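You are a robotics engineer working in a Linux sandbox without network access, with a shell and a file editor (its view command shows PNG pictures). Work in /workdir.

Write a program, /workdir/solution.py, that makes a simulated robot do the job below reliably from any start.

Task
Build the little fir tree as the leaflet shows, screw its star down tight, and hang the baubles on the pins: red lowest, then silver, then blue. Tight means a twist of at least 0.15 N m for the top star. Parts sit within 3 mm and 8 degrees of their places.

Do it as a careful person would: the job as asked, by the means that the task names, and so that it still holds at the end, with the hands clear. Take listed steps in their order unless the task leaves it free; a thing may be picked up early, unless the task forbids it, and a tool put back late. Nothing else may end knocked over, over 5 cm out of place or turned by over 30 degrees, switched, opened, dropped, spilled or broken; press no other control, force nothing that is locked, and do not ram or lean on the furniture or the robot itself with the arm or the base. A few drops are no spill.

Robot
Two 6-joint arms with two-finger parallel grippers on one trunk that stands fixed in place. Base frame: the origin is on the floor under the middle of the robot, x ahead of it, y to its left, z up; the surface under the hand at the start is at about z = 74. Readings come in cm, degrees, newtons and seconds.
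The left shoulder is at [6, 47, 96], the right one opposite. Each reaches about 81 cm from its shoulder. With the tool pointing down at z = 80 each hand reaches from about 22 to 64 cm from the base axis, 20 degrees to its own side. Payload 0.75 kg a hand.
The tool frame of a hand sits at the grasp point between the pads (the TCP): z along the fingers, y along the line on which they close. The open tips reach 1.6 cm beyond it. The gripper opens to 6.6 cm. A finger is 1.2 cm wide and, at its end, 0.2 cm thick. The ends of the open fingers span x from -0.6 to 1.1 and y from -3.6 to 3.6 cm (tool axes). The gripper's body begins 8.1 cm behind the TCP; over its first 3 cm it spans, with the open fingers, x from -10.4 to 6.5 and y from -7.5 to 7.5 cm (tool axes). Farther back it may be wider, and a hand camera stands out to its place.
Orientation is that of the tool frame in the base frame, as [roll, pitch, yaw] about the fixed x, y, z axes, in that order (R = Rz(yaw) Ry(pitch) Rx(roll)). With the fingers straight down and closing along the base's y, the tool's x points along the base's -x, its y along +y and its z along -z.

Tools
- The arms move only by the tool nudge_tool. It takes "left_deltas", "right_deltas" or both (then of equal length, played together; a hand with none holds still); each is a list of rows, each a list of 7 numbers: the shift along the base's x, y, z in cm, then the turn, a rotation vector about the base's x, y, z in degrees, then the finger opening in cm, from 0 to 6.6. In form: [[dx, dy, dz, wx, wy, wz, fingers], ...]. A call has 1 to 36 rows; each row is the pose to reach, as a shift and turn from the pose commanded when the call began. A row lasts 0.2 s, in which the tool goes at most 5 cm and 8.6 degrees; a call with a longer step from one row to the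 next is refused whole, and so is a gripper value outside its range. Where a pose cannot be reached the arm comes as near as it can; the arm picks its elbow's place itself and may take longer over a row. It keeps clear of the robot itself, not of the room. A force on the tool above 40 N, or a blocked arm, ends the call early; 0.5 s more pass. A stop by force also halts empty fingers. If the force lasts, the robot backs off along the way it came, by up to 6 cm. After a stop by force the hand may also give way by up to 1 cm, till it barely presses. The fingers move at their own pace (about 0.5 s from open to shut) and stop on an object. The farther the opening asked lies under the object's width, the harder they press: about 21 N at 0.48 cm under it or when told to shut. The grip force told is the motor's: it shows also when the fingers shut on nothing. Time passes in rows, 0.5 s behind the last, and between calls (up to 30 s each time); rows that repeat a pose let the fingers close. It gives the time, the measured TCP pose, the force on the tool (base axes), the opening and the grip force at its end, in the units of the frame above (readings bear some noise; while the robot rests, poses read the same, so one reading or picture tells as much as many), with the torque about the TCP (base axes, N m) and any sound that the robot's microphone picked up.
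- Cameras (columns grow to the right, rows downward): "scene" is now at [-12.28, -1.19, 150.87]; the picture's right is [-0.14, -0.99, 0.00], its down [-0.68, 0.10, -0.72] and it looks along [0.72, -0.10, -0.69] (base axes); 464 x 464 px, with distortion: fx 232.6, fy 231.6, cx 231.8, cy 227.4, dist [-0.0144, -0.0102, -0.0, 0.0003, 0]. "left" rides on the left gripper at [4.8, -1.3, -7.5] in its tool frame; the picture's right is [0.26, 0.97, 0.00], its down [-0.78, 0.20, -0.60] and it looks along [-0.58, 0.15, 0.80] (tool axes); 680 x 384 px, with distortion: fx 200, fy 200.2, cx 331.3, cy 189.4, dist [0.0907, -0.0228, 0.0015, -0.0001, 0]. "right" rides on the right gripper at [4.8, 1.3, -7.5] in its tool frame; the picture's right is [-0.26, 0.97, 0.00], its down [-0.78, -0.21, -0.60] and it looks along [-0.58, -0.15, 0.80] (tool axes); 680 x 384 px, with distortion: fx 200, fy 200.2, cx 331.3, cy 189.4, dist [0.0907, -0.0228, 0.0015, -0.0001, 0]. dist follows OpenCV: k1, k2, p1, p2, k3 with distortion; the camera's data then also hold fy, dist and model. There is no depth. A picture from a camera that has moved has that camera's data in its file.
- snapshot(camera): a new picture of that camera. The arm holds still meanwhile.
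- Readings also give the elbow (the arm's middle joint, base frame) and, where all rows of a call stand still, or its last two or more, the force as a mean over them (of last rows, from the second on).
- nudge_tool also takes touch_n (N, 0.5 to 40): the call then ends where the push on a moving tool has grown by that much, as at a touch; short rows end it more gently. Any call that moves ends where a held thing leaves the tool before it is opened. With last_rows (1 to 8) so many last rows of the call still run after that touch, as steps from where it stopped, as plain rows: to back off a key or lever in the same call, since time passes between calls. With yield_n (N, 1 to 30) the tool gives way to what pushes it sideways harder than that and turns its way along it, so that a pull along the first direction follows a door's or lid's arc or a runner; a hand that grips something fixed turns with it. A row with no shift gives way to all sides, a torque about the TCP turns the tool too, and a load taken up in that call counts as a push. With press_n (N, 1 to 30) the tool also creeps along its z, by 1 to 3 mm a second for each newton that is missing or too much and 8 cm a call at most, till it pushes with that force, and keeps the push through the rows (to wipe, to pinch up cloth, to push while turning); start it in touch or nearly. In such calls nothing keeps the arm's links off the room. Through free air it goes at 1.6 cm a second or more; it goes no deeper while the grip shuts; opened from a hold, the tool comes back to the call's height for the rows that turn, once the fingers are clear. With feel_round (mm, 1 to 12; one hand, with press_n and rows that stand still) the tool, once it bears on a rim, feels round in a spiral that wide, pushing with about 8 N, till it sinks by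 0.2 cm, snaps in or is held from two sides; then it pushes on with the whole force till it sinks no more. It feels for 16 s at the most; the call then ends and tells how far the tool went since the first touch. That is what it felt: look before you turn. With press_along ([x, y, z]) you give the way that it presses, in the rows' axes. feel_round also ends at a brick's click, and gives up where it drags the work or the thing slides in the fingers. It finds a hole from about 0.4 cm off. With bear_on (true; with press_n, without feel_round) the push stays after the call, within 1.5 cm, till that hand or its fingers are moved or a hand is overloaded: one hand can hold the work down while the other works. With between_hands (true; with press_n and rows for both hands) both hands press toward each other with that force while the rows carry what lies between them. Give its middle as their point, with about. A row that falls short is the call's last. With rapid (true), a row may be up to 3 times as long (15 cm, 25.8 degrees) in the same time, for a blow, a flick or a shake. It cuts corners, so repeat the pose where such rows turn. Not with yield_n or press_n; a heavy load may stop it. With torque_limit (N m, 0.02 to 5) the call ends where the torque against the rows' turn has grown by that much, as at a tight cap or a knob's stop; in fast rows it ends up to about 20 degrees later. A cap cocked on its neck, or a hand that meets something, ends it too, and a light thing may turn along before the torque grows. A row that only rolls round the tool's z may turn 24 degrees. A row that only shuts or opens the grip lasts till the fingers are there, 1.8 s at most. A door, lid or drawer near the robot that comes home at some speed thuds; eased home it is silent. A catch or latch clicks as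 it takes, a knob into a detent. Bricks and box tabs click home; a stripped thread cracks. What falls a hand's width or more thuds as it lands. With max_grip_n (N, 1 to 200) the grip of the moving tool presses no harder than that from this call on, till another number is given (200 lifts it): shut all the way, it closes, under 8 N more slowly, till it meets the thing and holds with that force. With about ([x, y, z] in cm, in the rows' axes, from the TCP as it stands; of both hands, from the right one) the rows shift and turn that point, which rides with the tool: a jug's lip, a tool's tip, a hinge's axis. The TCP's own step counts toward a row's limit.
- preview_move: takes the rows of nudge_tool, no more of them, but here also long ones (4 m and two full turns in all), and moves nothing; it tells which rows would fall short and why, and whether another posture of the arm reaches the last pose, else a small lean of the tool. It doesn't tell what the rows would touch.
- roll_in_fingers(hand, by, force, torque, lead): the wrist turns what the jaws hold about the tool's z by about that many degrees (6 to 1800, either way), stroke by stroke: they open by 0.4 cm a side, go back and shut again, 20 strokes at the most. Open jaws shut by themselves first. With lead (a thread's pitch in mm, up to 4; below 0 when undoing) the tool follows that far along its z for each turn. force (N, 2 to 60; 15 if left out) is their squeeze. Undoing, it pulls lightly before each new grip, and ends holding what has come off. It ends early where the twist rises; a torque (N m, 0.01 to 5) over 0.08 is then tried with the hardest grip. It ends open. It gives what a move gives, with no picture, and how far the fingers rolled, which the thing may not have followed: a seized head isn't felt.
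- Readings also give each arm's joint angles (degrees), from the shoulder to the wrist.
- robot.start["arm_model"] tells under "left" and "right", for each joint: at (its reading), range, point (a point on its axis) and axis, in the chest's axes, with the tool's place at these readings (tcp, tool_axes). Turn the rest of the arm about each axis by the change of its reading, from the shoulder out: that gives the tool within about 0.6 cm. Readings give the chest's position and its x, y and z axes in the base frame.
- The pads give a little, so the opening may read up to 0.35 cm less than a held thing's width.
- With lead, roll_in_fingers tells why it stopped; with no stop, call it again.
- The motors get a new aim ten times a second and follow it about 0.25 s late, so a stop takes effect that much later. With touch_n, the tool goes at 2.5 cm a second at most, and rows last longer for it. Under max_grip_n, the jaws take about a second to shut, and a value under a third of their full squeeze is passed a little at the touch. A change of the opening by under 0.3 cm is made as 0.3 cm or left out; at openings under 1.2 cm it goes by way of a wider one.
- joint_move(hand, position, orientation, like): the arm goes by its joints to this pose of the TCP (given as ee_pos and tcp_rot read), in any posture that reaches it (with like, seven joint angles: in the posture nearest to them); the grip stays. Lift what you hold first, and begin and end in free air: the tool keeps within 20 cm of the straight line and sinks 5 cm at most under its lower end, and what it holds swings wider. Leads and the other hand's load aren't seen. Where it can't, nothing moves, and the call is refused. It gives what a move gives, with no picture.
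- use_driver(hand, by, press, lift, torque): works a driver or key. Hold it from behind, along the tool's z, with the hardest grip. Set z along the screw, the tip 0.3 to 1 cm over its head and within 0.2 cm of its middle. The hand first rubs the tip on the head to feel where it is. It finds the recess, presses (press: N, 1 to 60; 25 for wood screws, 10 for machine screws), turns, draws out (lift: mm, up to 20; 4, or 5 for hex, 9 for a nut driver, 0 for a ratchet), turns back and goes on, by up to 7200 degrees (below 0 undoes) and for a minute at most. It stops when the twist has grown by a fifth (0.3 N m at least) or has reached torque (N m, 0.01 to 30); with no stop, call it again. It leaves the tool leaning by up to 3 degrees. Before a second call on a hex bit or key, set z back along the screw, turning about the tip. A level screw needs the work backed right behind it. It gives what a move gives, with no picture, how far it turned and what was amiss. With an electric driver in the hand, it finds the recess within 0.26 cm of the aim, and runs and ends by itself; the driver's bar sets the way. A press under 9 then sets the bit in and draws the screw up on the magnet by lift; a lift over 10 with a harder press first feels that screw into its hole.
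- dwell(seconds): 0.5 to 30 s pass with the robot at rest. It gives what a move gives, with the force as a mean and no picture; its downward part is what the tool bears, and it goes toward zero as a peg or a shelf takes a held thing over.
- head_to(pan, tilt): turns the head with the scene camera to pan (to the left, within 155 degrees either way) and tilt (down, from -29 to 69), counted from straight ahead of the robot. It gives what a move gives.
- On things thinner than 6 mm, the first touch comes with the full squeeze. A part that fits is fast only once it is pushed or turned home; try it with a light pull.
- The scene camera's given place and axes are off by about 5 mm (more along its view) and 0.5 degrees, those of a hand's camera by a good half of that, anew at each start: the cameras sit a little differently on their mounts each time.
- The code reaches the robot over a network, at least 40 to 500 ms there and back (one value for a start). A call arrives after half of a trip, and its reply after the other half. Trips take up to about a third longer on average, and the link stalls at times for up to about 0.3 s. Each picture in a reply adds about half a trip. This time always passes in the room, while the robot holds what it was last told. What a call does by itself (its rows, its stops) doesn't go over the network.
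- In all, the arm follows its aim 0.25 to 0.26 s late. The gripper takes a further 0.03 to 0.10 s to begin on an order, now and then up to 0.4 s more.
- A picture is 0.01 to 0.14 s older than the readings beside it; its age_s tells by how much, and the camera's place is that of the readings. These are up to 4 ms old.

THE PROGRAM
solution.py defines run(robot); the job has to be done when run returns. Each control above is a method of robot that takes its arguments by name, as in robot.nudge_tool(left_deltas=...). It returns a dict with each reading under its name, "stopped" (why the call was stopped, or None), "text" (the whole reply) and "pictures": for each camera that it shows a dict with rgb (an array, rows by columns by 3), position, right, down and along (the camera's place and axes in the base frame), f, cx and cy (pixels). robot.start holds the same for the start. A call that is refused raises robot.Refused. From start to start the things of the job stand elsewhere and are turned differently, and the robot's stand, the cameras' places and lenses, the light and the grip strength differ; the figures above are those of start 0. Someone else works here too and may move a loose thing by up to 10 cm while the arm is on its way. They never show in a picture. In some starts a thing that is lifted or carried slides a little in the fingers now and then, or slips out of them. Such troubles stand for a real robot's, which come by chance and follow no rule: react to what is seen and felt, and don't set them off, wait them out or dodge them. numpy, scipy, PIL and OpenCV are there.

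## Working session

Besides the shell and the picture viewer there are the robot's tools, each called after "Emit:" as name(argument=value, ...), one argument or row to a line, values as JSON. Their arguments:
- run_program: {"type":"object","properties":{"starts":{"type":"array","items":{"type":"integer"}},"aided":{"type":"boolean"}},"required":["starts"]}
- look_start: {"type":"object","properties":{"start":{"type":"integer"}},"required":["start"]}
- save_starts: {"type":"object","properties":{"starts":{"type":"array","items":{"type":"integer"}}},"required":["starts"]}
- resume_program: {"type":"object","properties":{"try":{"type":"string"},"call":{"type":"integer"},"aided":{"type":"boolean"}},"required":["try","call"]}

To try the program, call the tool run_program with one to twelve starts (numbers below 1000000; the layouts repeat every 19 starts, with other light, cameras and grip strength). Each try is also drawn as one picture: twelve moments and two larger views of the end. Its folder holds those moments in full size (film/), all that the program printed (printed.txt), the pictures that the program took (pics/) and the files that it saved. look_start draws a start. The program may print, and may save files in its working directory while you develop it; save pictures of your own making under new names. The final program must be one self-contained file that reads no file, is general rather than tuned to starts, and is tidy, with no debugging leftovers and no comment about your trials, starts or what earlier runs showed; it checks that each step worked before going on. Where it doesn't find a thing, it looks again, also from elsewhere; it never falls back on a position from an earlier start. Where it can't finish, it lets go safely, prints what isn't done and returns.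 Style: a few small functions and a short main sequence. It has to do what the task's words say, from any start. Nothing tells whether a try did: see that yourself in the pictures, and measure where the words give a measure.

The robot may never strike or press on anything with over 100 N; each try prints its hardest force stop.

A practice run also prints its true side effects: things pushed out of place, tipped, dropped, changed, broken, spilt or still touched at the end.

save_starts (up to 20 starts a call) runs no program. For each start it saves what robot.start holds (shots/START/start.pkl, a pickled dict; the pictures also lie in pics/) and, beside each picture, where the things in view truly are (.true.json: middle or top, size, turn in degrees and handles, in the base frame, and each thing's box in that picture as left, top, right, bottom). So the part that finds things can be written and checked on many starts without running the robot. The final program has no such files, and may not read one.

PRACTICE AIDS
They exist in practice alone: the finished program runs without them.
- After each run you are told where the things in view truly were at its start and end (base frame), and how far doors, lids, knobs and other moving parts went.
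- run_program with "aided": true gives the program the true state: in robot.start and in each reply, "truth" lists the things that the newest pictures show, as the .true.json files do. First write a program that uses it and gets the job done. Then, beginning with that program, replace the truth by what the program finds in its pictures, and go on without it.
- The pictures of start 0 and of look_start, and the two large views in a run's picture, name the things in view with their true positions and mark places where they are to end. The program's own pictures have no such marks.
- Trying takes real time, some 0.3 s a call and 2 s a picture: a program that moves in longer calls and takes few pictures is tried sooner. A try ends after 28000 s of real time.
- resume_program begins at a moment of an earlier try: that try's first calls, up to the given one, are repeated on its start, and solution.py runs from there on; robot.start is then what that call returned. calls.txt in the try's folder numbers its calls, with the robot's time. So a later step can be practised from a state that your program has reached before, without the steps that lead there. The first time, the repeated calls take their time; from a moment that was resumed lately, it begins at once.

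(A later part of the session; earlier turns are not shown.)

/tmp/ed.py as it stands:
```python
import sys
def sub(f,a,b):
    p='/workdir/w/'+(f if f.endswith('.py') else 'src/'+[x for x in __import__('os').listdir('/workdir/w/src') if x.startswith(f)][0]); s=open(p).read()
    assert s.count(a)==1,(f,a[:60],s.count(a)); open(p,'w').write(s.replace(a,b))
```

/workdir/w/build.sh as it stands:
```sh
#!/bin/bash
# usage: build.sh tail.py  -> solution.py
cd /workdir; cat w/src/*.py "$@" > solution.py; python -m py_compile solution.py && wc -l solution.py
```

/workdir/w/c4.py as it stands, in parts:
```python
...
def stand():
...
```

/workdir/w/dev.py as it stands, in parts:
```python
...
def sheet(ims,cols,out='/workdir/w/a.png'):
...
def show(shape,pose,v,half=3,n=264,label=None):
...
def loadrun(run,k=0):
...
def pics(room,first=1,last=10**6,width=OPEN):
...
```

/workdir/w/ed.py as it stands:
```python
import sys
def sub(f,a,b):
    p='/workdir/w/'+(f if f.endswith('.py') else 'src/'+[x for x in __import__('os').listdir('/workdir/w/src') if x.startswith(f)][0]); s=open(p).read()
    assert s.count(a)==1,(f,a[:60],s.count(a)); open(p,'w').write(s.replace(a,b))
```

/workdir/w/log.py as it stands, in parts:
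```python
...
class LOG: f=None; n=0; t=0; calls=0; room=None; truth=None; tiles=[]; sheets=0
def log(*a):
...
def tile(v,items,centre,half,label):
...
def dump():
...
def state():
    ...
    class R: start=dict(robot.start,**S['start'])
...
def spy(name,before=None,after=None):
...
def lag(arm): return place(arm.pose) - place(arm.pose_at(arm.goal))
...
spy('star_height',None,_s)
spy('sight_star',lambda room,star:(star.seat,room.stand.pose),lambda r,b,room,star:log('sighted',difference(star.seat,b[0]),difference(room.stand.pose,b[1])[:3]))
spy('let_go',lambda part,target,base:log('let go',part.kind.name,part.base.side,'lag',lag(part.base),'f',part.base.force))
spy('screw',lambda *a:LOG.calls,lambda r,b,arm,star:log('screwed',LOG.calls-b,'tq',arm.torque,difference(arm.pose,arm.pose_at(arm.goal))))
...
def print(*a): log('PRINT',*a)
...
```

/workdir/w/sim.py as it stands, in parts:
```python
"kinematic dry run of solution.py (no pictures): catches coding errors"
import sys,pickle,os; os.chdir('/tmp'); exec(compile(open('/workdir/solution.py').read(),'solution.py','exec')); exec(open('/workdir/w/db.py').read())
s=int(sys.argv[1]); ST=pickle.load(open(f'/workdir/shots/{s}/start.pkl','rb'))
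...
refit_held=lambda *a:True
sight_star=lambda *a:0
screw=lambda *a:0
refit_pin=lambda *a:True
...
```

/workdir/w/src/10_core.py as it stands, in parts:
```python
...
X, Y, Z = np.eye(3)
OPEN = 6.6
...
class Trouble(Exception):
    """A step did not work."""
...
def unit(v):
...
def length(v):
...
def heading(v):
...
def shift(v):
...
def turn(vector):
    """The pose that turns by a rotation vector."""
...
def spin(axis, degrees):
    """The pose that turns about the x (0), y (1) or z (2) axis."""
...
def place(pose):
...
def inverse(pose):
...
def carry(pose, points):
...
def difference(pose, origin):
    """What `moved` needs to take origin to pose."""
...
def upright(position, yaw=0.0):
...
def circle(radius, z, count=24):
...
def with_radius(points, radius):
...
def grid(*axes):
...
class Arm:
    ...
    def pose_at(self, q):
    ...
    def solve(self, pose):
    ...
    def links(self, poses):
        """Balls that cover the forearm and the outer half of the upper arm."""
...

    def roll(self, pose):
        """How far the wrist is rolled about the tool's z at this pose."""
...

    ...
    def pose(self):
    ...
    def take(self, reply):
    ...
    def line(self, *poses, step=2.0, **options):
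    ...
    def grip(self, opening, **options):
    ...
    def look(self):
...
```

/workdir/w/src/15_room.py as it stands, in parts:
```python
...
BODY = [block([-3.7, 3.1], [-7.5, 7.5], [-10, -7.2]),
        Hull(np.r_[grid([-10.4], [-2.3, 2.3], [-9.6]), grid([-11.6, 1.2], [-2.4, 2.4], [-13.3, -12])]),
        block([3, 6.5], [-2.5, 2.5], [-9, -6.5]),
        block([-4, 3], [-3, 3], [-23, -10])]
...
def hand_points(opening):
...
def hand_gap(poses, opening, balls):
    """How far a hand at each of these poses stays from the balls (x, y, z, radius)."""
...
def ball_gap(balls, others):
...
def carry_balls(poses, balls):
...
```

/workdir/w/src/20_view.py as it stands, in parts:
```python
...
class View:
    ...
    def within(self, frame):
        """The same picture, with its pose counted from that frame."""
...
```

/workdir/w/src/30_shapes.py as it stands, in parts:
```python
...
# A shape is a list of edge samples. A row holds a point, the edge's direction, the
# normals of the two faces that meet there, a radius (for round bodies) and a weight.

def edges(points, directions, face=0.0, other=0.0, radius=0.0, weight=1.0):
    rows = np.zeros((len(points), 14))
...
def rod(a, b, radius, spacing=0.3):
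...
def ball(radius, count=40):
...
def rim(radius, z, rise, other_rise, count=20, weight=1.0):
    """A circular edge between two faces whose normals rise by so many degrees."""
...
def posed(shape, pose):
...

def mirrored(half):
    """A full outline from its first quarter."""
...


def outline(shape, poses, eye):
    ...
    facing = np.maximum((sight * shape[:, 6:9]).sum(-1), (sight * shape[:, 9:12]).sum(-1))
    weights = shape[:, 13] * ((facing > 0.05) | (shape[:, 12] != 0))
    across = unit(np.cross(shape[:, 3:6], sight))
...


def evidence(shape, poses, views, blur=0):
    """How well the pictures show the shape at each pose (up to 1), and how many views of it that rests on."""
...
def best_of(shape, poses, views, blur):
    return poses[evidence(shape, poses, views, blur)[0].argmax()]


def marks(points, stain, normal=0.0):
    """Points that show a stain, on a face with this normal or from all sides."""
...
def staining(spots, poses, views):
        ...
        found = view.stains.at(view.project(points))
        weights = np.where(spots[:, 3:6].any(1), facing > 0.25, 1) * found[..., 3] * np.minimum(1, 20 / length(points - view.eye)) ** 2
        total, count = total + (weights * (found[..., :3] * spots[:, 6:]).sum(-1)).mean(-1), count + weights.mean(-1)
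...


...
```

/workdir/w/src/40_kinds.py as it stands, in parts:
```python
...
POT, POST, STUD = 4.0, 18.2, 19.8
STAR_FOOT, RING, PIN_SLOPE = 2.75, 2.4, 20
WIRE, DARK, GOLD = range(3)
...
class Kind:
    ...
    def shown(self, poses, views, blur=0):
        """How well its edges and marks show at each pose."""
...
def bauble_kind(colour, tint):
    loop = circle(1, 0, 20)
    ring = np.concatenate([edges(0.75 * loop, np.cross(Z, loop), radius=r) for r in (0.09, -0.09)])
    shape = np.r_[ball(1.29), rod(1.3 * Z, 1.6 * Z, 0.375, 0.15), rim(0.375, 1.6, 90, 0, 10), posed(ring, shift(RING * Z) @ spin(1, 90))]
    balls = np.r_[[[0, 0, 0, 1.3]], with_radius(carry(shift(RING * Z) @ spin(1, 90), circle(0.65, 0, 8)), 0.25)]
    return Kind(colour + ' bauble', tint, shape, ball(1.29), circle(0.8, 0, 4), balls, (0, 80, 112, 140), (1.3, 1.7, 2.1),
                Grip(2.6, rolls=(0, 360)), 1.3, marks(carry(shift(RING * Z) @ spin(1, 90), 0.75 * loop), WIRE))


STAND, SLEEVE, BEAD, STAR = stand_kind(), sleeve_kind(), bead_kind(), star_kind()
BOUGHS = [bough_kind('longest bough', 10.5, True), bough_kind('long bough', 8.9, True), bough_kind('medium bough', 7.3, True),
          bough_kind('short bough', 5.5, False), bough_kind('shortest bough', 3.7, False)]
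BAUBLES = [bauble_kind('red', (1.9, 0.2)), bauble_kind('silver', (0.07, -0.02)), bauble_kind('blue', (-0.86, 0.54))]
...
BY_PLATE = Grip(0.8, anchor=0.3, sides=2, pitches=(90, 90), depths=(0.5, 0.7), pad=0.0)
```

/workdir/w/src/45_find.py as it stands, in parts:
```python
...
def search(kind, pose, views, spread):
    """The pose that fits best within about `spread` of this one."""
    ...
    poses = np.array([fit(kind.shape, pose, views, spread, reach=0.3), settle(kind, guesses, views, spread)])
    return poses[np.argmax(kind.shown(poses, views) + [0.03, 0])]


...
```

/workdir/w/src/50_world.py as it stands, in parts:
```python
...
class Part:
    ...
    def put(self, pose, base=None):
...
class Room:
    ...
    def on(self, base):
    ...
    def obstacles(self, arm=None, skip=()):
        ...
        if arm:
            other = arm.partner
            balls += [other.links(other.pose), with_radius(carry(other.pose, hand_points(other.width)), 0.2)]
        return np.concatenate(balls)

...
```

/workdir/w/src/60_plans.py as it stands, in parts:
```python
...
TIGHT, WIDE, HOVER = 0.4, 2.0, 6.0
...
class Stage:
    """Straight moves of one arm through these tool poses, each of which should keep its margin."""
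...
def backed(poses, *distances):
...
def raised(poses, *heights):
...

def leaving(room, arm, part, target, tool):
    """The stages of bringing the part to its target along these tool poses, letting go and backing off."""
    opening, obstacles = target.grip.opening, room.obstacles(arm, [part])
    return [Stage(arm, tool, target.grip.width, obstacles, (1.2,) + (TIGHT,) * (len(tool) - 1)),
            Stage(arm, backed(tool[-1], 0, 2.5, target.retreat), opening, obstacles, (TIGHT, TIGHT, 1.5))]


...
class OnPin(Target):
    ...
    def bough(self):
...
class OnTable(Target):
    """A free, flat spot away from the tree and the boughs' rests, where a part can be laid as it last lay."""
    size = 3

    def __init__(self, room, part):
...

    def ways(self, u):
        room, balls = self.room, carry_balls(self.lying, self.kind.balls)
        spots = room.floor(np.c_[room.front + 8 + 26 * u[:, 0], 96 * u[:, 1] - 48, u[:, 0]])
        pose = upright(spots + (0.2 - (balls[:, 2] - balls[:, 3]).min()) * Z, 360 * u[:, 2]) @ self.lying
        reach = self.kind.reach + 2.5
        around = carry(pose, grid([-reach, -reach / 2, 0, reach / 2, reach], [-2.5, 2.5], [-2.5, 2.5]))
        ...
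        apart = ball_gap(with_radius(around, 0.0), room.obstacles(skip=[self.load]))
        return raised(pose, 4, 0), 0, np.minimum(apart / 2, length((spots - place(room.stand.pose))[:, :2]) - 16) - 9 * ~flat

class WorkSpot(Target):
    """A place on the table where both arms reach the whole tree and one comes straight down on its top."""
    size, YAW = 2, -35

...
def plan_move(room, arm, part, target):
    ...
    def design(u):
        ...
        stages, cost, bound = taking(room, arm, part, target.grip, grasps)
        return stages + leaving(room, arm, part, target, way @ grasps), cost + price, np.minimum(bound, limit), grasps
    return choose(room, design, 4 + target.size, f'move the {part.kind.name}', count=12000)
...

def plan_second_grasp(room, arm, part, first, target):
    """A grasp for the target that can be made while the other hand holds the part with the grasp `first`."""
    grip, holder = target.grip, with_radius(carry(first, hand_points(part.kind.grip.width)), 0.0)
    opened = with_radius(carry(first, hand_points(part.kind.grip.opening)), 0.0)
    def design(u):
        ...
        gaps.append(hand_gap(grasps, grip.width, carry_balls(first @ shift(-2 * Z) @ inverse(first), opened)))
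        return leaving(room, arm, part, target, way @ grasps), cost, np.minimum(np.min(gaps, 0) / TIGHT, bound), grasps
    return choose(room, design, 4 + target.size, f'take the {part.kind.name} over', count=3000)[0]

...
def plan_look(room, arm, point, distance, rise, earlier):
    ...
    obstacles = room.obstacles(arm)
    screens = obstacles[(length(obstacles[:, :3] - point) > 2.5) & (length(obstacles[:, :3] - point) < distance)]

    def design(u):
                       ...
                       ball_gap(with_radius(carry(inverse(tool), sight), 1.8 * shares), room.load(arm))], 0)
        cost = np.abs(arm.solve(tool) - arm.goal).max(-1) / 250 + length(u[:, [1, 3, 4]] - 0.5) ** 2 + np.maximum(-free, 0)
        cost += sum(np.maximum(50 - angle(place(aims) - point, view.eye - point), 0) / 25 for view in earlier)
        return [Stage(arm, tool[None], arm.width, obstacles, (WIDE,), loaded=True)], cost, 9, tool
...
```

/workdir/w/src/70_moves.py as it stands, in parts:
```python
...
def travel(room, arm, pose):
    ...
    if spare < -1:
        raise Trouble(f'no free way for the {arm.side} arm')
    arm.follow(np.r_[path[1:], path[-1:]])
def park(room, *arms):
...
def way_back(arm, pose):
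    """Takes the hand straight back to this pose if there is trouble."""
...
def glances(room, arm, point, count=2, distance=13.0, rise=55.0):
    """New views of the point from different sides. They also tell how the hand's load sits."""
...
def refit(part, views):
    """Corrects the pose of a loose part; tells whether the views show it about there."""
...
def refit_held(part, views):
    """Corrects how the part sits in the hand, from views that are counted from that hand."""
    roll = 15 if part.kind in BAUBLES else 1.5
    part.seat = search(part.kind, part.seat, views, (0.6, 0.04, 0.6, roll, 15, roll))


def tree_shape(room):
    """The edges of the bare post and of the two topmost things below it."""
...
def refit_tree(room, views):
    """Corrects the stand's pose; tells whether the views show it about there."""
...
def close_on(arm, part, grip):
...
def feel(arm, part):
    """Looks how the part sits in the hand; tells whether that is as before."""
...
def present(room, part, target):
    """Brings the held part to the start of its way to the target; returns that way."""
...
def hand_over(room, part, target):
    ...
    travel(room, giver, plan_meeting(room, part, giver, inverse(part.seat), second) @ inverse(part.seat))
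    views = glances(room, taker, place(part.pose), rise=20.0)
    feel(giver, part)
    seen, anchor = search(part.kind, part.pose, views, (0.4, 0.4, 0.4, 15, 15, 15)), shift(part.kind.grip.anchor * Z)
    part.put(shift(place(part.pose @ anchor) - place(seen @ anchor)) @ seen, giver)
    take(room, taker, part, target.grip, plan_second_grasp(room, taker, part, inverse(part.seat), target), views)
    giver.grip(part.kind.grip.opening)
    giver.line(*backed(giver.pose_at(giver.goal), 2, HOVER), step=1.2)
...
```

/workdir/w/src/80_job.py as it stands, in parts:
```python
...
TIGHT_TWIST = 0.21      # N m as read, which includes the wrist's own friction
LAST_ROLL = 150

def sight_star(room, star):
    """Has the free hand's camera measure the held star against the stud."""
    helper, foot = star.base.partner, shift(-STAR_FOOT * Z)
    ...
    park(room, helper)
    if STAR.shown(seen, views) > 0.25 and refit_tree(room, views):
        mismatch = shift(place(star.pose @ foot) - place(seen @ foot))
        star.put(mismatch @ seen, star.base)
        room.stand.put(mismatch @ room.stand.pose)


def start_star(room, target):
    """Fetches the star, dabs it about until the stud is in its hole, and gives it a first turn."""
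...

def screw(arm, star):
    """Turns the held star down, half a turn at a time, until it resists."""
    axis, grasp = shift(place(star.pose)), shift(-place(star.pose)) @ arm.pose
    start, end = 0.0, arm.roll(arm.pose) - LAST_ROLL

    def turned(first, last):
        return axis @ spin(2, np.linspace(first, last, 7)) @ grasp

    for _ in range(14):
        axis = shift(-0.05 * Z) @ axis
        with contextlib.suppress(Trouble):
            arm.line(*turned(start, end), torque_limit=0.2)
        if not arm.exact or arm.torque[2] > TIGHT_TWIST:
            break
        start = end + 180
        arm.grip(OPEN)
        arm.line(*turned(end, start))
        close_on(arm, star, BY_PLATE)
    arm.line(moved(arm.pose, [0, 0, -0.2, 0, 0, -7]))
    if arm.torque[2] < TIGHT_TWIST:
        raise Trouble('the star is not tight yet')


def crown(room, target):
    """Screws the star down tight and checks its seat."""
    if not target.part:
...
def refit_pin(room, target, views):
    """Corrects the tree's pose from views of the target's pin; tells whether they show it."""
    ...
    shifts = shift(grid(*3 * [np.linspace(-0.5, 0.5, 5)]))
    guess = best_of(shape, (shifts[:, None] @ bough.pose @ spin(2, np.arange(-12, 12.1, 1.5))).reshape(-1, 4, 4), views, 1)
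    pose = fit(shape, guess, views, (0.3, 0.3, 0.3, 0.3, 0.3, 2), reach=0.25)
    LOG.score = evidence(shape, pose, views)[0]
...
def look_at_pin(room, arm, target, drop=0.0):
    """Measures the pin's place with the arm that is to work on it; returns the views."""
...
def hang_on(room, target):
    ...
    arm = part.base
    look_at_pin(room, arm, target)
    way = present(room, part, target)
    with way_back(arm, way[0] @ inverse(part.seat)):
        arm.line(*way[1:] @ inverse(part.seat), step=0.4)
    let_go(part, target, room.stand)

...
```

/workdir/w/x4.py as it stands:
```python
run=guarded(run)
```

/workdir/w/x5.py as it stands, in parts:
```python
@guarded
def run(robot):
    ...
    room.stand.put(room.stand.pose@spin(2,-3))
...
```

View /workdir/w/a.png

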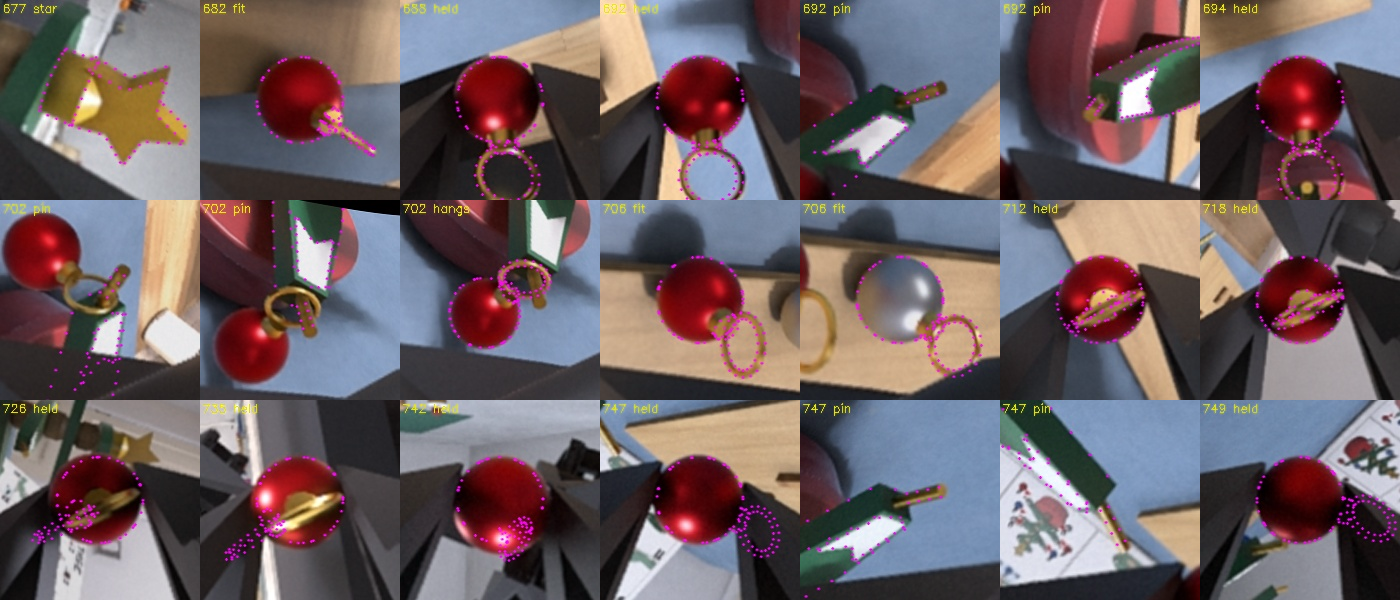

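```bash
cd /workdir; export OMP_NUM_THREADS=1 OPENBLAS_NUM_THREADS=1
cat > /tmp/e1.py <<'EOF'
exec(open('/workdir/w/ed.py').read())
sub('30','''# normals of the two faces that meet there, a radius (for round bodies) and a weight.
''','''# normals of the two faces that meet there, a radius (for round bodies) and a weight.
# A round body's edge shows from all sides, unless its "normals" are made by `shadowed`.
''')
sub('30',"((facing > 0.05) | (shape[:, 12] != 0))","(facing > np.where(shape[:, 12], -1, 0.05))")
sub('30',"np.where(spots[:, 3:6].any(1), facing > 0.25, 1) * found","(facing > np.where(length(spots[:, 3:6]) == 1, 0.25, -1)) * found")
sub('30','''def mirrored(half):''','''def shadowed(points, radius):
    """Vectors whose product with the way to the eye is under -1 where a ball at the origin hides these points."""
    return points / np.sqrt(length(points) ** 2 - radius ** 2)[:, None]


def mirrored(half):''')
sub('30','''    return poses[evidence(shape, poses, views, blur)[0].argmax()]
''','''    poses = poses.reshape(-1, 4, 4)
    scores = [evidence(shape, piece, views, blur)[0] for piece in np.array_split(poses, len(poses) // 500 + 1)]
    return poses[np.concatenate(scores).argmax()]
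''')
sub('40','''    loop = circle(1, 0, 20)
    ring = np.concatenate([edges(0.75 * loop, np.cross(Z, loop), radius=r) for r in (0.09, -0.09)])
    shape = np.r_[ball(1.29), rod(1.3 * Z, 1.6 * Z, 0.375, 0.15), rim(0.375, 1.6, 90, 0, 10), posed(ring, shift(RING * Z) @ spin(1, 90))]
    balls = np.r_[[[0, 0, 0, 1.3]], with_radius(carry(shift(RING * Z) @ spin(1, 90), circle(0.65, 0, 8)), 0.25)]
''','''    spokes = circle(1, 0, 20)[:, ::-1]
    ring = RING * Z + 0.75 * spokes
    fitting = np.concatenate([rod(1.3 * Z, 1.6 * Z, 0.375, 0.15)] + [edges(ring, np.cross(X, spokes), radius=r) for r in (0.09, -0.09)])
    fitting[:, 6:12] = np.tile(shadowed(fitting[:, :3], 1.29), 2)
    shape = np.r_[ball(1.29), rim(0.375, 1.6, 90, 0, 10), fitting]
    balls = np.r_[[[0, 0, 0, 1.3]], with_radius(RING * Z + circle(0.65, 0, 8)[:, ::-1], 0.25)]
''')
sub('40',"marks(carry(shift(RING * Z) @ spin(1, 90), 0.75 * loop), WIRE))","marks(ring, WIRE, shadowed(ring, 1.29)))")
sub('45','''    return poses[np.argmax(kind.shown(poses, views) + [0.03, 0])]
''','''    strain = [length(difference(option, pose) / spread) for option in poses]
    return poses[np.argmax(kind.shown(poses, views) - 0.02 * np.array(strain) - [0, 0.03])]
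''')
sub('70','''    roll = 15 if part.kind in BAUBLES else 1.5
''','''    roll = 15 if part.kind in BAUBLES or (part.kind is STAR and part.base.width > 2) else 1.5
''')
sub('70','''def tree_shape(room):''','''def cross_check(part, views):
    """Corrects how the part sits in the hand with the other hand's views; returns these, shifted to agree with the holder."""
    holder, anchor = part.base, shift(part.kind.grip.anchor * Z)
    seen = search(part.kind, part.pose, views, (0.4, 0.4, 0.4, 12, 12, 12))
    views = [view.within(shift(place(seen @ anchor) - place(part.pose @ anchor))) for view in views]
    refit_held(part, [view.within(holder.pose) for view in [holder.look(), *views]])
    return views


def second_opinion(room, part, point, rise):
    """The free hand's views of the held part at its work; none if it can't get there."""
    helper, views = part.base.partner, []
    with contextlib.suppress(Trouble):
        views = cross_check(part, glances(room, helper, point, rise=rise))
    park(room, helper)
    return views


def tree_shape(room):''')
sub('70','''    refit_tree(room, views)
    before = room.stand.pose
    room.stand.put(best_of(tree_shape(room), before @ spin(2, np.arange(-45, 45, 1.5)), views, 0))
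    if not refit_tree(room, views):
''','''    before, limit = room.stand.pose, 90 if len(room.on(room.stand)) > 1 else 45
    shifts = shift(grid(*2 * [np.linspace(-1.8, 1.8, 13)], [0]))
    room.stand.put(best_of(tree_shape(room), shifts[:, None] @ before @ spin(2, np.arange(-limit, limit, 4)), views, 2))
    refit_tree(room, views)
    room.stand.put(best_of(tree_shape(room), upright(place(room.stand.pose), heading(before[:3, 0]) + np.arange(-limit, limit)), views, 0))
    if not refit_tree(room, views):
''')
sub('70','''    feel(giver, part)
    seen, anchor = search(part.kind, part.pose, views, (0.4, 0.4, 0.4, 15, 15, 15)), shift(part.kind.grip.anchor * Z)
    part.put(shift(place(part.pose @ anchor) - place(seen @ anchor)) @ seen, giver)
    take(room, taker, part, target.grip, plan_second_grasp(room, taker, part, inverse(part.seat), target), views)
''','''    cross_check(part, views)
    take(room, taker, part, target.grip, plan_second_grasp(room, taker, part, inverse(part.seat), target, here=True), views)
''')
sub('60','''def plan_second_grasp(room, arm, part, first, target):
    """A grasp for the target that can be made while the other hand holds the part with the grasp `first`."""
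''','''def plan_second_grasp(room, arm, part, first, target, here=False):
    """A grasp for the target that can be made while the other hand holds the part with the grasp `first`, maybe just `here`."""
''')
sub('60','''        return leaving(room, arm, part, target, way @ grasps), cost, np.minimum(np.min(gaps, 0) / TIGHT, bound), grasps
''','''        stages = leaving(room, arm, part, target, way @ grasps, room.obstacles(skip=[part]))
        if here:
            stages.append(Stage(arm, backed(part.pose @ grasps, HOVER, 0), grip.opening, room.obstacles(arm), (1.0, 0.1)))
        return stages, cost, np.minimum(np.min(gaps, 0) / TIGHT, bound), grasps
''')
sub('60','''def leaving(room, arm, part, target, tool):
    """The stages of bringing the part to its target along these tool poses, letting go and backing off."""
    opening, obstacles = target.grip.opening, room.obstacles(arm, [part])
''','''def leaving(room, arm, part, target, tool):
    """The stages of bringing the part to its target along these tool poses, letting go and backing off."""
    opening, obstacles = target.grip.opening, np.r_[room.obstacles(skip=[part]), arm.partner.balls(arm.partner.rest)]
''')
sub('60',"way @ grasps, room.obstacles(skip=[part]))","way @ grasps)")
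sub('50','''            other = arm.partner
            balls += [other.links(other.pose), with_radius(carry(other.pose, hand_points(other.width)), 0.2)]
''','''            balls.append(arm.partner.balls(arm.partner.pose))
''')
sub('10','''    def roll(self, pose):''','''    def balls(self, pose):
        """Balls for the arm and its hand at this pose."""
        return np.r_[self.links(pose), with_radius(carry(pose, hand_points(self.width)), 0.2)]

    def roll(self, pose):''')
sub('60','''    """A free, flat spot away from the tree and the boughs' rests, where a part can be laid as it last lay."""
    size = 3
''','''    """A free, flat spot away from the tree and the boughs' rests, where a part can be laid, if possible as it last lay."""
    size = 5
''')
sub('60','''        room, balls = self.room, carry_balls(self.lying, self.kind.balls)
''','''        room, tilt = self.room, (2 * u[:, 3:] - 1) ** 3 * (30 if self.kind in BOUGHS else 150)
        lying = spin(2, 360 * u[:, 2]) @ turn(np.c_[tilt, 0 * u[:, 0]]) @ self.lying
        lowest = (lying[:, 2, :3] @ self.kind.balls[:, :3].T - self.kind.balls[:, 3]).min(1)
''')
sub('60',"        pose = upright(spots + (0.2 - (balls[:, 2] - balls[:, 3]).min()) * Z, 360 * u[:, 2]) @ self.lying\n","        pose = shift(spots + np.outer(0.2 - lowest, Z)) @ lying\n")
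sub('60',"        return raised(pose, 4, 0), 0, np.minimum(","        return raised(pose, 4, 0), length(tilt) / 60, np.minimum(")
s=open('/workdir/w/src/80_job.py').read()
a=s.index('def sight_star('); b=s.index('def start_star(')
s=s[:a]+s[b:]
a=s.index('def screw('); b=s.index('def crown(')
s=s[:a]+'''def screw(arm, star):
    """Turns the held star down, half a turn at a time, until it resists. Pressing keeps the stand from turning too soon."""
    axis, grasp = shift(place(star.pose)), shift(-place(star.pose)) @ arm.pose
    start, end = 0.0, arm.roll(arm.pose) - LAST_ROLL

    def turned(yaw, press=0.0):
        return shift(-press * Z) @ axis @ spin(2, yaw) @ grasp

    def resists(yaw):
        arm.line(turned(yaw, 1.0))
        return arm.torque[2] > TIGHT_TWIST

    for _ in range(14):
        for yaw in np.linspace(start, end, int((start - end) / 20) + 2):
            if resists(yaw) and resists(yaw - 8):
                return
        axis, start = shift(-0.05 * Z) @ axis, end + 180
        arm.line(turned(end), step=0.5)
        arm.grip(OPEN)
        arm.line(*turned(np.linspace(end, start, 7)))
        close_on(arm, star, BY_PLATE)
    raise Trouble('the star does not get tight')


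'''+s[b:]
open('/workdir/w/src/80_job.py','w').write(s)
sub('80','''    sight_star(room, star)
''','''    views = second_opinion(room, star, place(room.stand.pose) + (STUD + 1) * Z, rise=15.0)
    if views:
        refit_tree(room, views)
''')
sub('80','''    guess = best_of(shape, (shifts[:, None] @ bough.pose @ spin(2, np.arange(-12, 12.1, 1.5))).reshape(-1, 4, 4), views, 1)
''','''    guess = best_of(shape, shifts[:, None] @ bough.pose @ spin(2, np.arange(-12, 12.1, 1.5)), views, 1)
''')
sub('80','''    look_at_pin(room, arm, target)
    way = present(room, part, target)
    with way_back(arm, way[0] @ inverse(part.seat)):
        arm.line(*way[1:] @ inverse(part.seat), step=0.4)
    let_go''','''    views = look_at_pin(room, arm, target)
    present(room, part, target)
    refit_pin(room, target, views + second_opinion(room, part, carry(target.root, 3 * X[None])[0], rise=35.0))
    way = present(room, part, target)
    with way_back(arm, arm.pose):
        arm.line(*way[1:3] @ inverse(part.seat), step=0.4)
        feel(arm, part)
        if length(place(inverse(target.root) @ part.pose @ shift(RING * Z))[1:]) > 0.7:
            raise Trouble(f'the ring of the {part.kind.name} missed the pin')
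        arm.line(way[3] @ inverse(part.seat), step=0.4)
    let_go''')
sub('log.py',"spy('sight_star',lambda room,star:(star.seat,room.stand.pose),lambda r,b,room,star:log('sighted',difference(star.seat,b[0]),difference(room.stand.pose,b[1])[:3]))",
"""def _cc(r,b,part,views):
    log('cross',r[0].eye-views[0].eye,'%.2f'%part.kind.shown(part.pose,r))
    for v in r: tile(v,[(part.kind.shape,part.pose)],place(part.pose)+part.pose[:3,2]*(part.kind in BAUBLES),3.5,'cross')
spy('cross_check',None,_cc)""")
sub('log.py',"'lag',lag(part.base),'f',part.base.force)","'lag',lag(part.base),'f',part.base.force,place(inverse(target.root)@part.pose@shift(RING*Z)) if hasattr(target,'root') else '')")
sub('60',"size, YAW = 2, -35","size, YAW = 2, -30")
EOF
python /tmp/e1.py; cat > w/t16.py <<'EOF'
exec(open('/workdir/w/dev.py').read())
room=loadrun('023_start22','2 decorate red bauble')
N=[l for l in open('/workdir/runs/023_start22/calls.txt')]; print(len(N),N[0],N[-1])
V=pics(room,703,750,2.42); print([(v.n,v.arm.side[0]) for v in V])
EOF
python w/t16.py
```

```text
754 1 1.5 s joint_move
 754 1890.6 s nudge_tool

[(704, 'r'), (706, 'r'), (708, 'r'), (712, 'r'), (715, 'l'), (717, 'l'), (718, 'r'), (723, 'l'), (725, 'l'), (726, 'r'), (732, 'l'), (734, 'l'), (735, 'r'), (737, 'l'), (742, 'l'), (745, 'l'), (747, 'l'), (749, 'l')]
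```

```bash
cd /workdir; export OMP_NUM_THREADS=1 OPENBLAS_NUM_THREADS=1; cat > w/t16.py <<'EOF'
exec(open('/workdir/w/dev.py').read())
room=loadrun('023_start22','2 decorate red bauble'); L,R=room.arms
V={v.n:v for v in pics(room,703,750,2.42)}; W={v.n:v for v in pics(room,703,750,6.6)}
b=[p for p in room.on(None) if p.kind is BAUBLES[0]][0]; refit(b,[W[704],W[706]])
T=R.pose_at(V[712].joints); seat0=inverse(shift(-5*Z)@T)@b.pose; seat0[1,3]=0; b.base=R; b.seat=seat0; R.width=2.42
refit_held(b,[V[712].within(T)]); print(difference(b.seat,seat0)); IM=[]
for l1,l2,r in ((715,717,718),(723,725,726),(732,734,735)):
    R.joints=V[r].joints; R.look=lambda:V[r]; views=[W[l1],W[l2]]
    for v in views: v.hands[1]=(inverse(R.pose)@v.pose,2.42,BODY); v.maps={}
    s0=b.seat; out=cross_check(b,views); print(out[0].eye-views[0].eye,difference(b.seat,s0),'%.2f'%b.kind.shown(b.pose,out),'%.2f'%b.kind.shown(b.pose,[V[r]]))
    IM+=[show(b.kind.shape,b.pose,v,3.6,200) for v in out+[V[r]]]
P=b.pose; L.joints=V[742].joints; L.width=2.42; b.put(P,L); b.seat[1,3]=0; print(place(b.seat))
for n in (742,745,747,749):
    w=V[n].within(L.pose_at(V[n].joints)); s0=b.seat; refit_held(b,[w]); print(n,difference(b.seat,s0),'%.2f'%b.kind.shown(b.seat,[w])); IM.append(show(b.kind.shape,b.seat,w,3.6,200))
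sheet(IM,7)
EOF
python w/t16.py
```

```text
[-0.06  0.01  0.21  4.25 -0.2   0.1 ]
[ 0.15  0.06 -0.15] [ 0.01  0.01  0.   -0.27  0.16  1.81] 0.43 0.50
[ 0.22 -0.03 -0.13] [ 0.    0.    0.   -0.01 -0.31  0.55] 0.37 0.44
[-0.   -0.04 -0.05] [-0.02 -0.01  0.02  0.45 -1.51 -6.42] 0.34 0.46
[0.14 0.   1.15]
742 [-0.01 -0.    0.05 -0.   -0.    0.  ] 0.46
745 [ -0.14   0.02   0.23 -15.26  -4.72  -4.12] 0.51
747 [ 0.06  0.   -0.03  0.    0.    0.  ] 0.50
749 [ 0.01  0.   -0.01 -0.    0.    0.  ] 0.49
```

View /workdir/w/a.png

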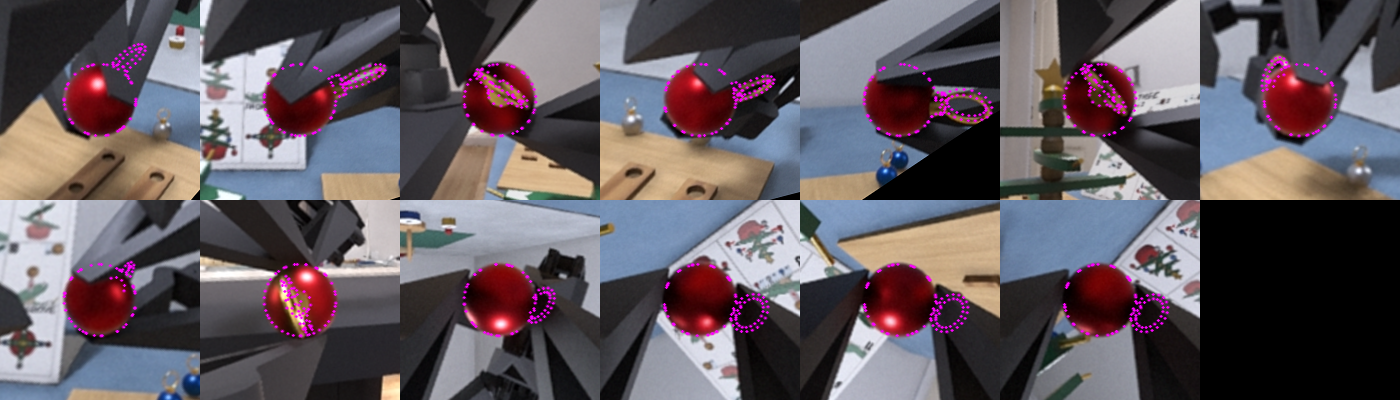

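```bash
cd /workdir; export OMP_NUM_THREADS=1 OPENBLAS_NUM_THREADS=1; cat > /tmp/e1.py <<'EOF'
exec(open('/workdir/w/ed.py').read())
sub('45',"- 0.02 * np.array(strain) - [0, 0.03])]","- 0.05 * np.minimum(strain, 2.5) - [0, 0.03])]")
sub('60','''        cost = np.abs(arm.solve(tool) - arm.goal).max(-1) / 250 + length(u[:, [1, 3, 4]] - 0.5) ** 2 + np.maximum(-free, 0)
''','''        line = with_radius(point + np.linspace(1.4, 7, 8)[:, None] * unit(place(aims) - point)[:, None], 0.5)
        hidden = -np.minimum(ball_gap(line, screens[screens[:, 3] > 1]), hand_gap(arm.partner.pose, arm.partner.width, line))
        cost = np.abs(arm.solve(tool) - arm.goal).max(-1) / 250 + length(u[:, [1, 3, 4]] - 0.5) ** 2
        cost += np.maximum(-free, 0) + 2 * np.maximum(hidden, 0)
''')
sub('60',"(length(obstacles[:, :3] - point) > 2.5)","(length(obstacles[:, :3] - point) > 2.2)")
sub('60','''def leaving(''','''def blindness(arm, part, grasps):
    """A cost for grasps that hide a bauble's ring from the hand's own camera."""
    if part.kind not in BAUBLES:
        return 0.0
    sight = unit(place(grasps @ arm.mount) - RING * Z)
    line = with_radius(RING * Z + np.linspace(0.5, 6, 8)[:, None] * sight[:, None], 0.7)
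    free = np.minimum(hand_gap(grasps, part.kind.grip.width, line), ball_gap(line, part.kind.balls[:1]))
    return 0.5 * np.clip(-free, 0, 1)


def leaving(''')
sub('60',"        return stages + leaving(room, arm, part, target, way @ grasps), cost + price, np.minimum(bound, limit), grasps","        cost += price + blindness(arm, part, grasps)\n        return stages + leaving(room, arm, part, target, way @ grasps), cost, np.minimum(bound, limit), grasps")
sub('60',"        return stages, cost, np.minimum(np.min(gaps, 0) / TIGHT, bound), grasps","        return stages, cost + blindness(arm, part, grasps), np.minimum(np.min(gaps, 0) / TIGHT, bound), grasps")
sub('70',"    views = glances(room, taker, place(part.pose), rise=20.0)","    views = glances(room, taker, place(part.pose @ shift((part.kind in BAUBLES) * RING * Z)), rise=20.0)")
sub('80',"carry(target.root, 3 * X[None])[0], rise=35.0)","place(part.pose @ shift(RING * Z)), rise=35.0)")
sub('sim.py',"os.chdir('/tmp')","os.makedirs('/tmp/s'+sys.argv[1],exist_ok=True); os.chdir('/tmp/s'+sys.argv[1])")
sub('sim.py',"sight_star=lambda *a:0\n","tile=lambda *a:0\nbest_of=lambda shape,poses,*a:poses.reshape(-1,4,4)[length(poses.reshape(-1,4,4)-LOG.room.stand.pose).sum(-1).argmin()]\n")
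sub('70',"        raise Trouble(f'no free way for the {arm.side} arm')","        LOG.stuck = getattr(LOG, 'stuck', []) + [(copy.deepcopy(state()), arm.side, pose, spare, arm.width, arm.partner.joints)]; pickle.dump(LOG.stuck, open('stuck.pkl', 'wb'))\n        raise Trouble(f'no free way for the {arm.side} arm')")
EOF
python /tmp/e1.py; w/build.sh w/log.py w/x4.py; cat > w/simall.sh <<'EOF'
#!/bin/bash
export OMP_NUM_THREADS=1 OPENBLAS_NUM_THREADS=1; cd /workdir
for s in "$@"; do rm -rf /tmp/s$s; done
echo "$@" | tr ' ' '\n' | xargs -P2 -I{} python w/sim.py {} >/dev/null
for s in "$@"; do echo "== $s: handovers $(grep -c handover /tmp/s$s/log.txt) $(grep MARK /tmp/s$s/log.txt | tail -1 | cut -d' ' -f1,2,4-)"; grep "PRINT\|Error" /tmp/s$s/log.txt | grep -v "is built" | cut -c1-110 | head -4; done
EOF
chmod +x w/simall.sh; timeout 570 w/simall.sh 0 1 2 3 4 5 6 7
```

```text
2092 solution.py
```

```bash
ps aux | grep -E "sim.py|python" | grep -v grep | head; cd /workdir; cat w/simall.sh; for s in 0 1 2 3 4 5 6 7; do echo "== $s"; tail -n 4 /tmp/s$s/log.txt 2>/dev/null | cut -c1-200; done; wc -l w/src/*.py
```

```text
#!/bin/bash
export OMP_NUM_THREADS=1 OPENBLAS_NUM_THREADS=1; cd /workdir
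for s in "$@"; do rm -rf /tmp/s$s; done
echo "$@" | tr ' ' '\n' | xargs -P2 -I{} python w/sim.py {} >/dev/null
for s in "$@"; do echo "== $s: handovers $(grep -c handover /tmp/s$s/log.txt) $(grep MARK /tmp/s$s/log.txt | tail -1 | cut -d' ' -f1,2,4-)"; grep "PRINT\|Error" /tmp/s$s/log.txt | grep -v "is built" | cut -c1-110 | head -4; done
== 0
793 1761s MARK 24 decorate blue bauble cpu 126
797 1772s hangs True 0.70 [-0.07  0.   -0.47]
797 1772s MARK 25 decorate blue bauble cpu 126
799 1782s PRINT The tree is built and decorated.
== 1
946 2084s MARK 24 decorate blue bauble cpu 125
950 2096s hangs True 0.70 [-0.07 -0.   -0.47]
950 2096s MARK 25 decorate blue bauble cpu 125
951 2101s PRINT The tree is built and decorated.
== 2
739 1696s MARK 24 decorate blue bauble cpu 86
743 1709s hangs True 0.70 [-0.07  0.   -0.47]
743 1709s MARK 25 decorate blue bauble cpu 86
744 1715s PRINT The tree is built and decorated.
== 3
669 1476s let go red bauble right lag [-0.  0.  0.] f [-0.2  0.8 -0.4] 
671 1479s PRINT there was no room to pick the red bauble up
671 1479s MARK 14 FAILED decorate red bauble cpu 321
672 1485s PRINT Not done: hang a red bauble, hang a red bauble, hang a silver bauble, hang a silver bauble, hang a blue bauble, hang a blue bauble, check a red bauble, check a red bauble, check a silv
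== 4
763 1712s MARK 19 FAILED decorate blue bauble cpu 212
763 1712s way cost 0.00
768 1729s let go blue bauble right lag [-0.  0.  0.] f [-0.5  0.  -0.4] 
771 1737s PRINT Not done: hang a blue bauble, check a red bauble, check a red bauble, check a silver bauble, check a silver bauble, check a blue bauble, check a blue bauble
== 5
737 1676s MARK 24 decorate blue bauble cpu 90
741 1688s hangs True 0.70 [-0.07  0.   -0.47]
741 1688s MARK 25 decorate blue bauble cpu 90
742 1696s PRINT The tree is built and decorated.
== 6
397 834s refit long bough True 0.70 [60.81 38.75 74.96] [0. 0. 0. 0. 0. 0.]
398 838s PRINT no room to look
398 838s MARK 6 FAILED stack long bough cpu 103
398 838s PRINT Not done: put the long bough on the post, put the bead on the post, put the medium bough on the post, put the bead on the post, put the short bough on the post, put the bead on the post
== 7
606 1279s closed red bauble right 2.6000000000000005 [-0. -0.  0.]
608 1281s way cost 0.19
612 1292s way cost 0.17
620 1308s cross [0. 0. 0.] 0.70
  298 w/src/10_core.py
   67 w/src/15_room.py
  181 w/src/20_view.py
  148 w/src/30_shapes.py
  133 w/src/40_kinds.py
  124 w/src/45_find.py
  122 w/src/50_world.py
  277 w/src/60_plans.py
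  326 w/src/70_moves.py
  312 w/src/80_job.py
 1988 total
```

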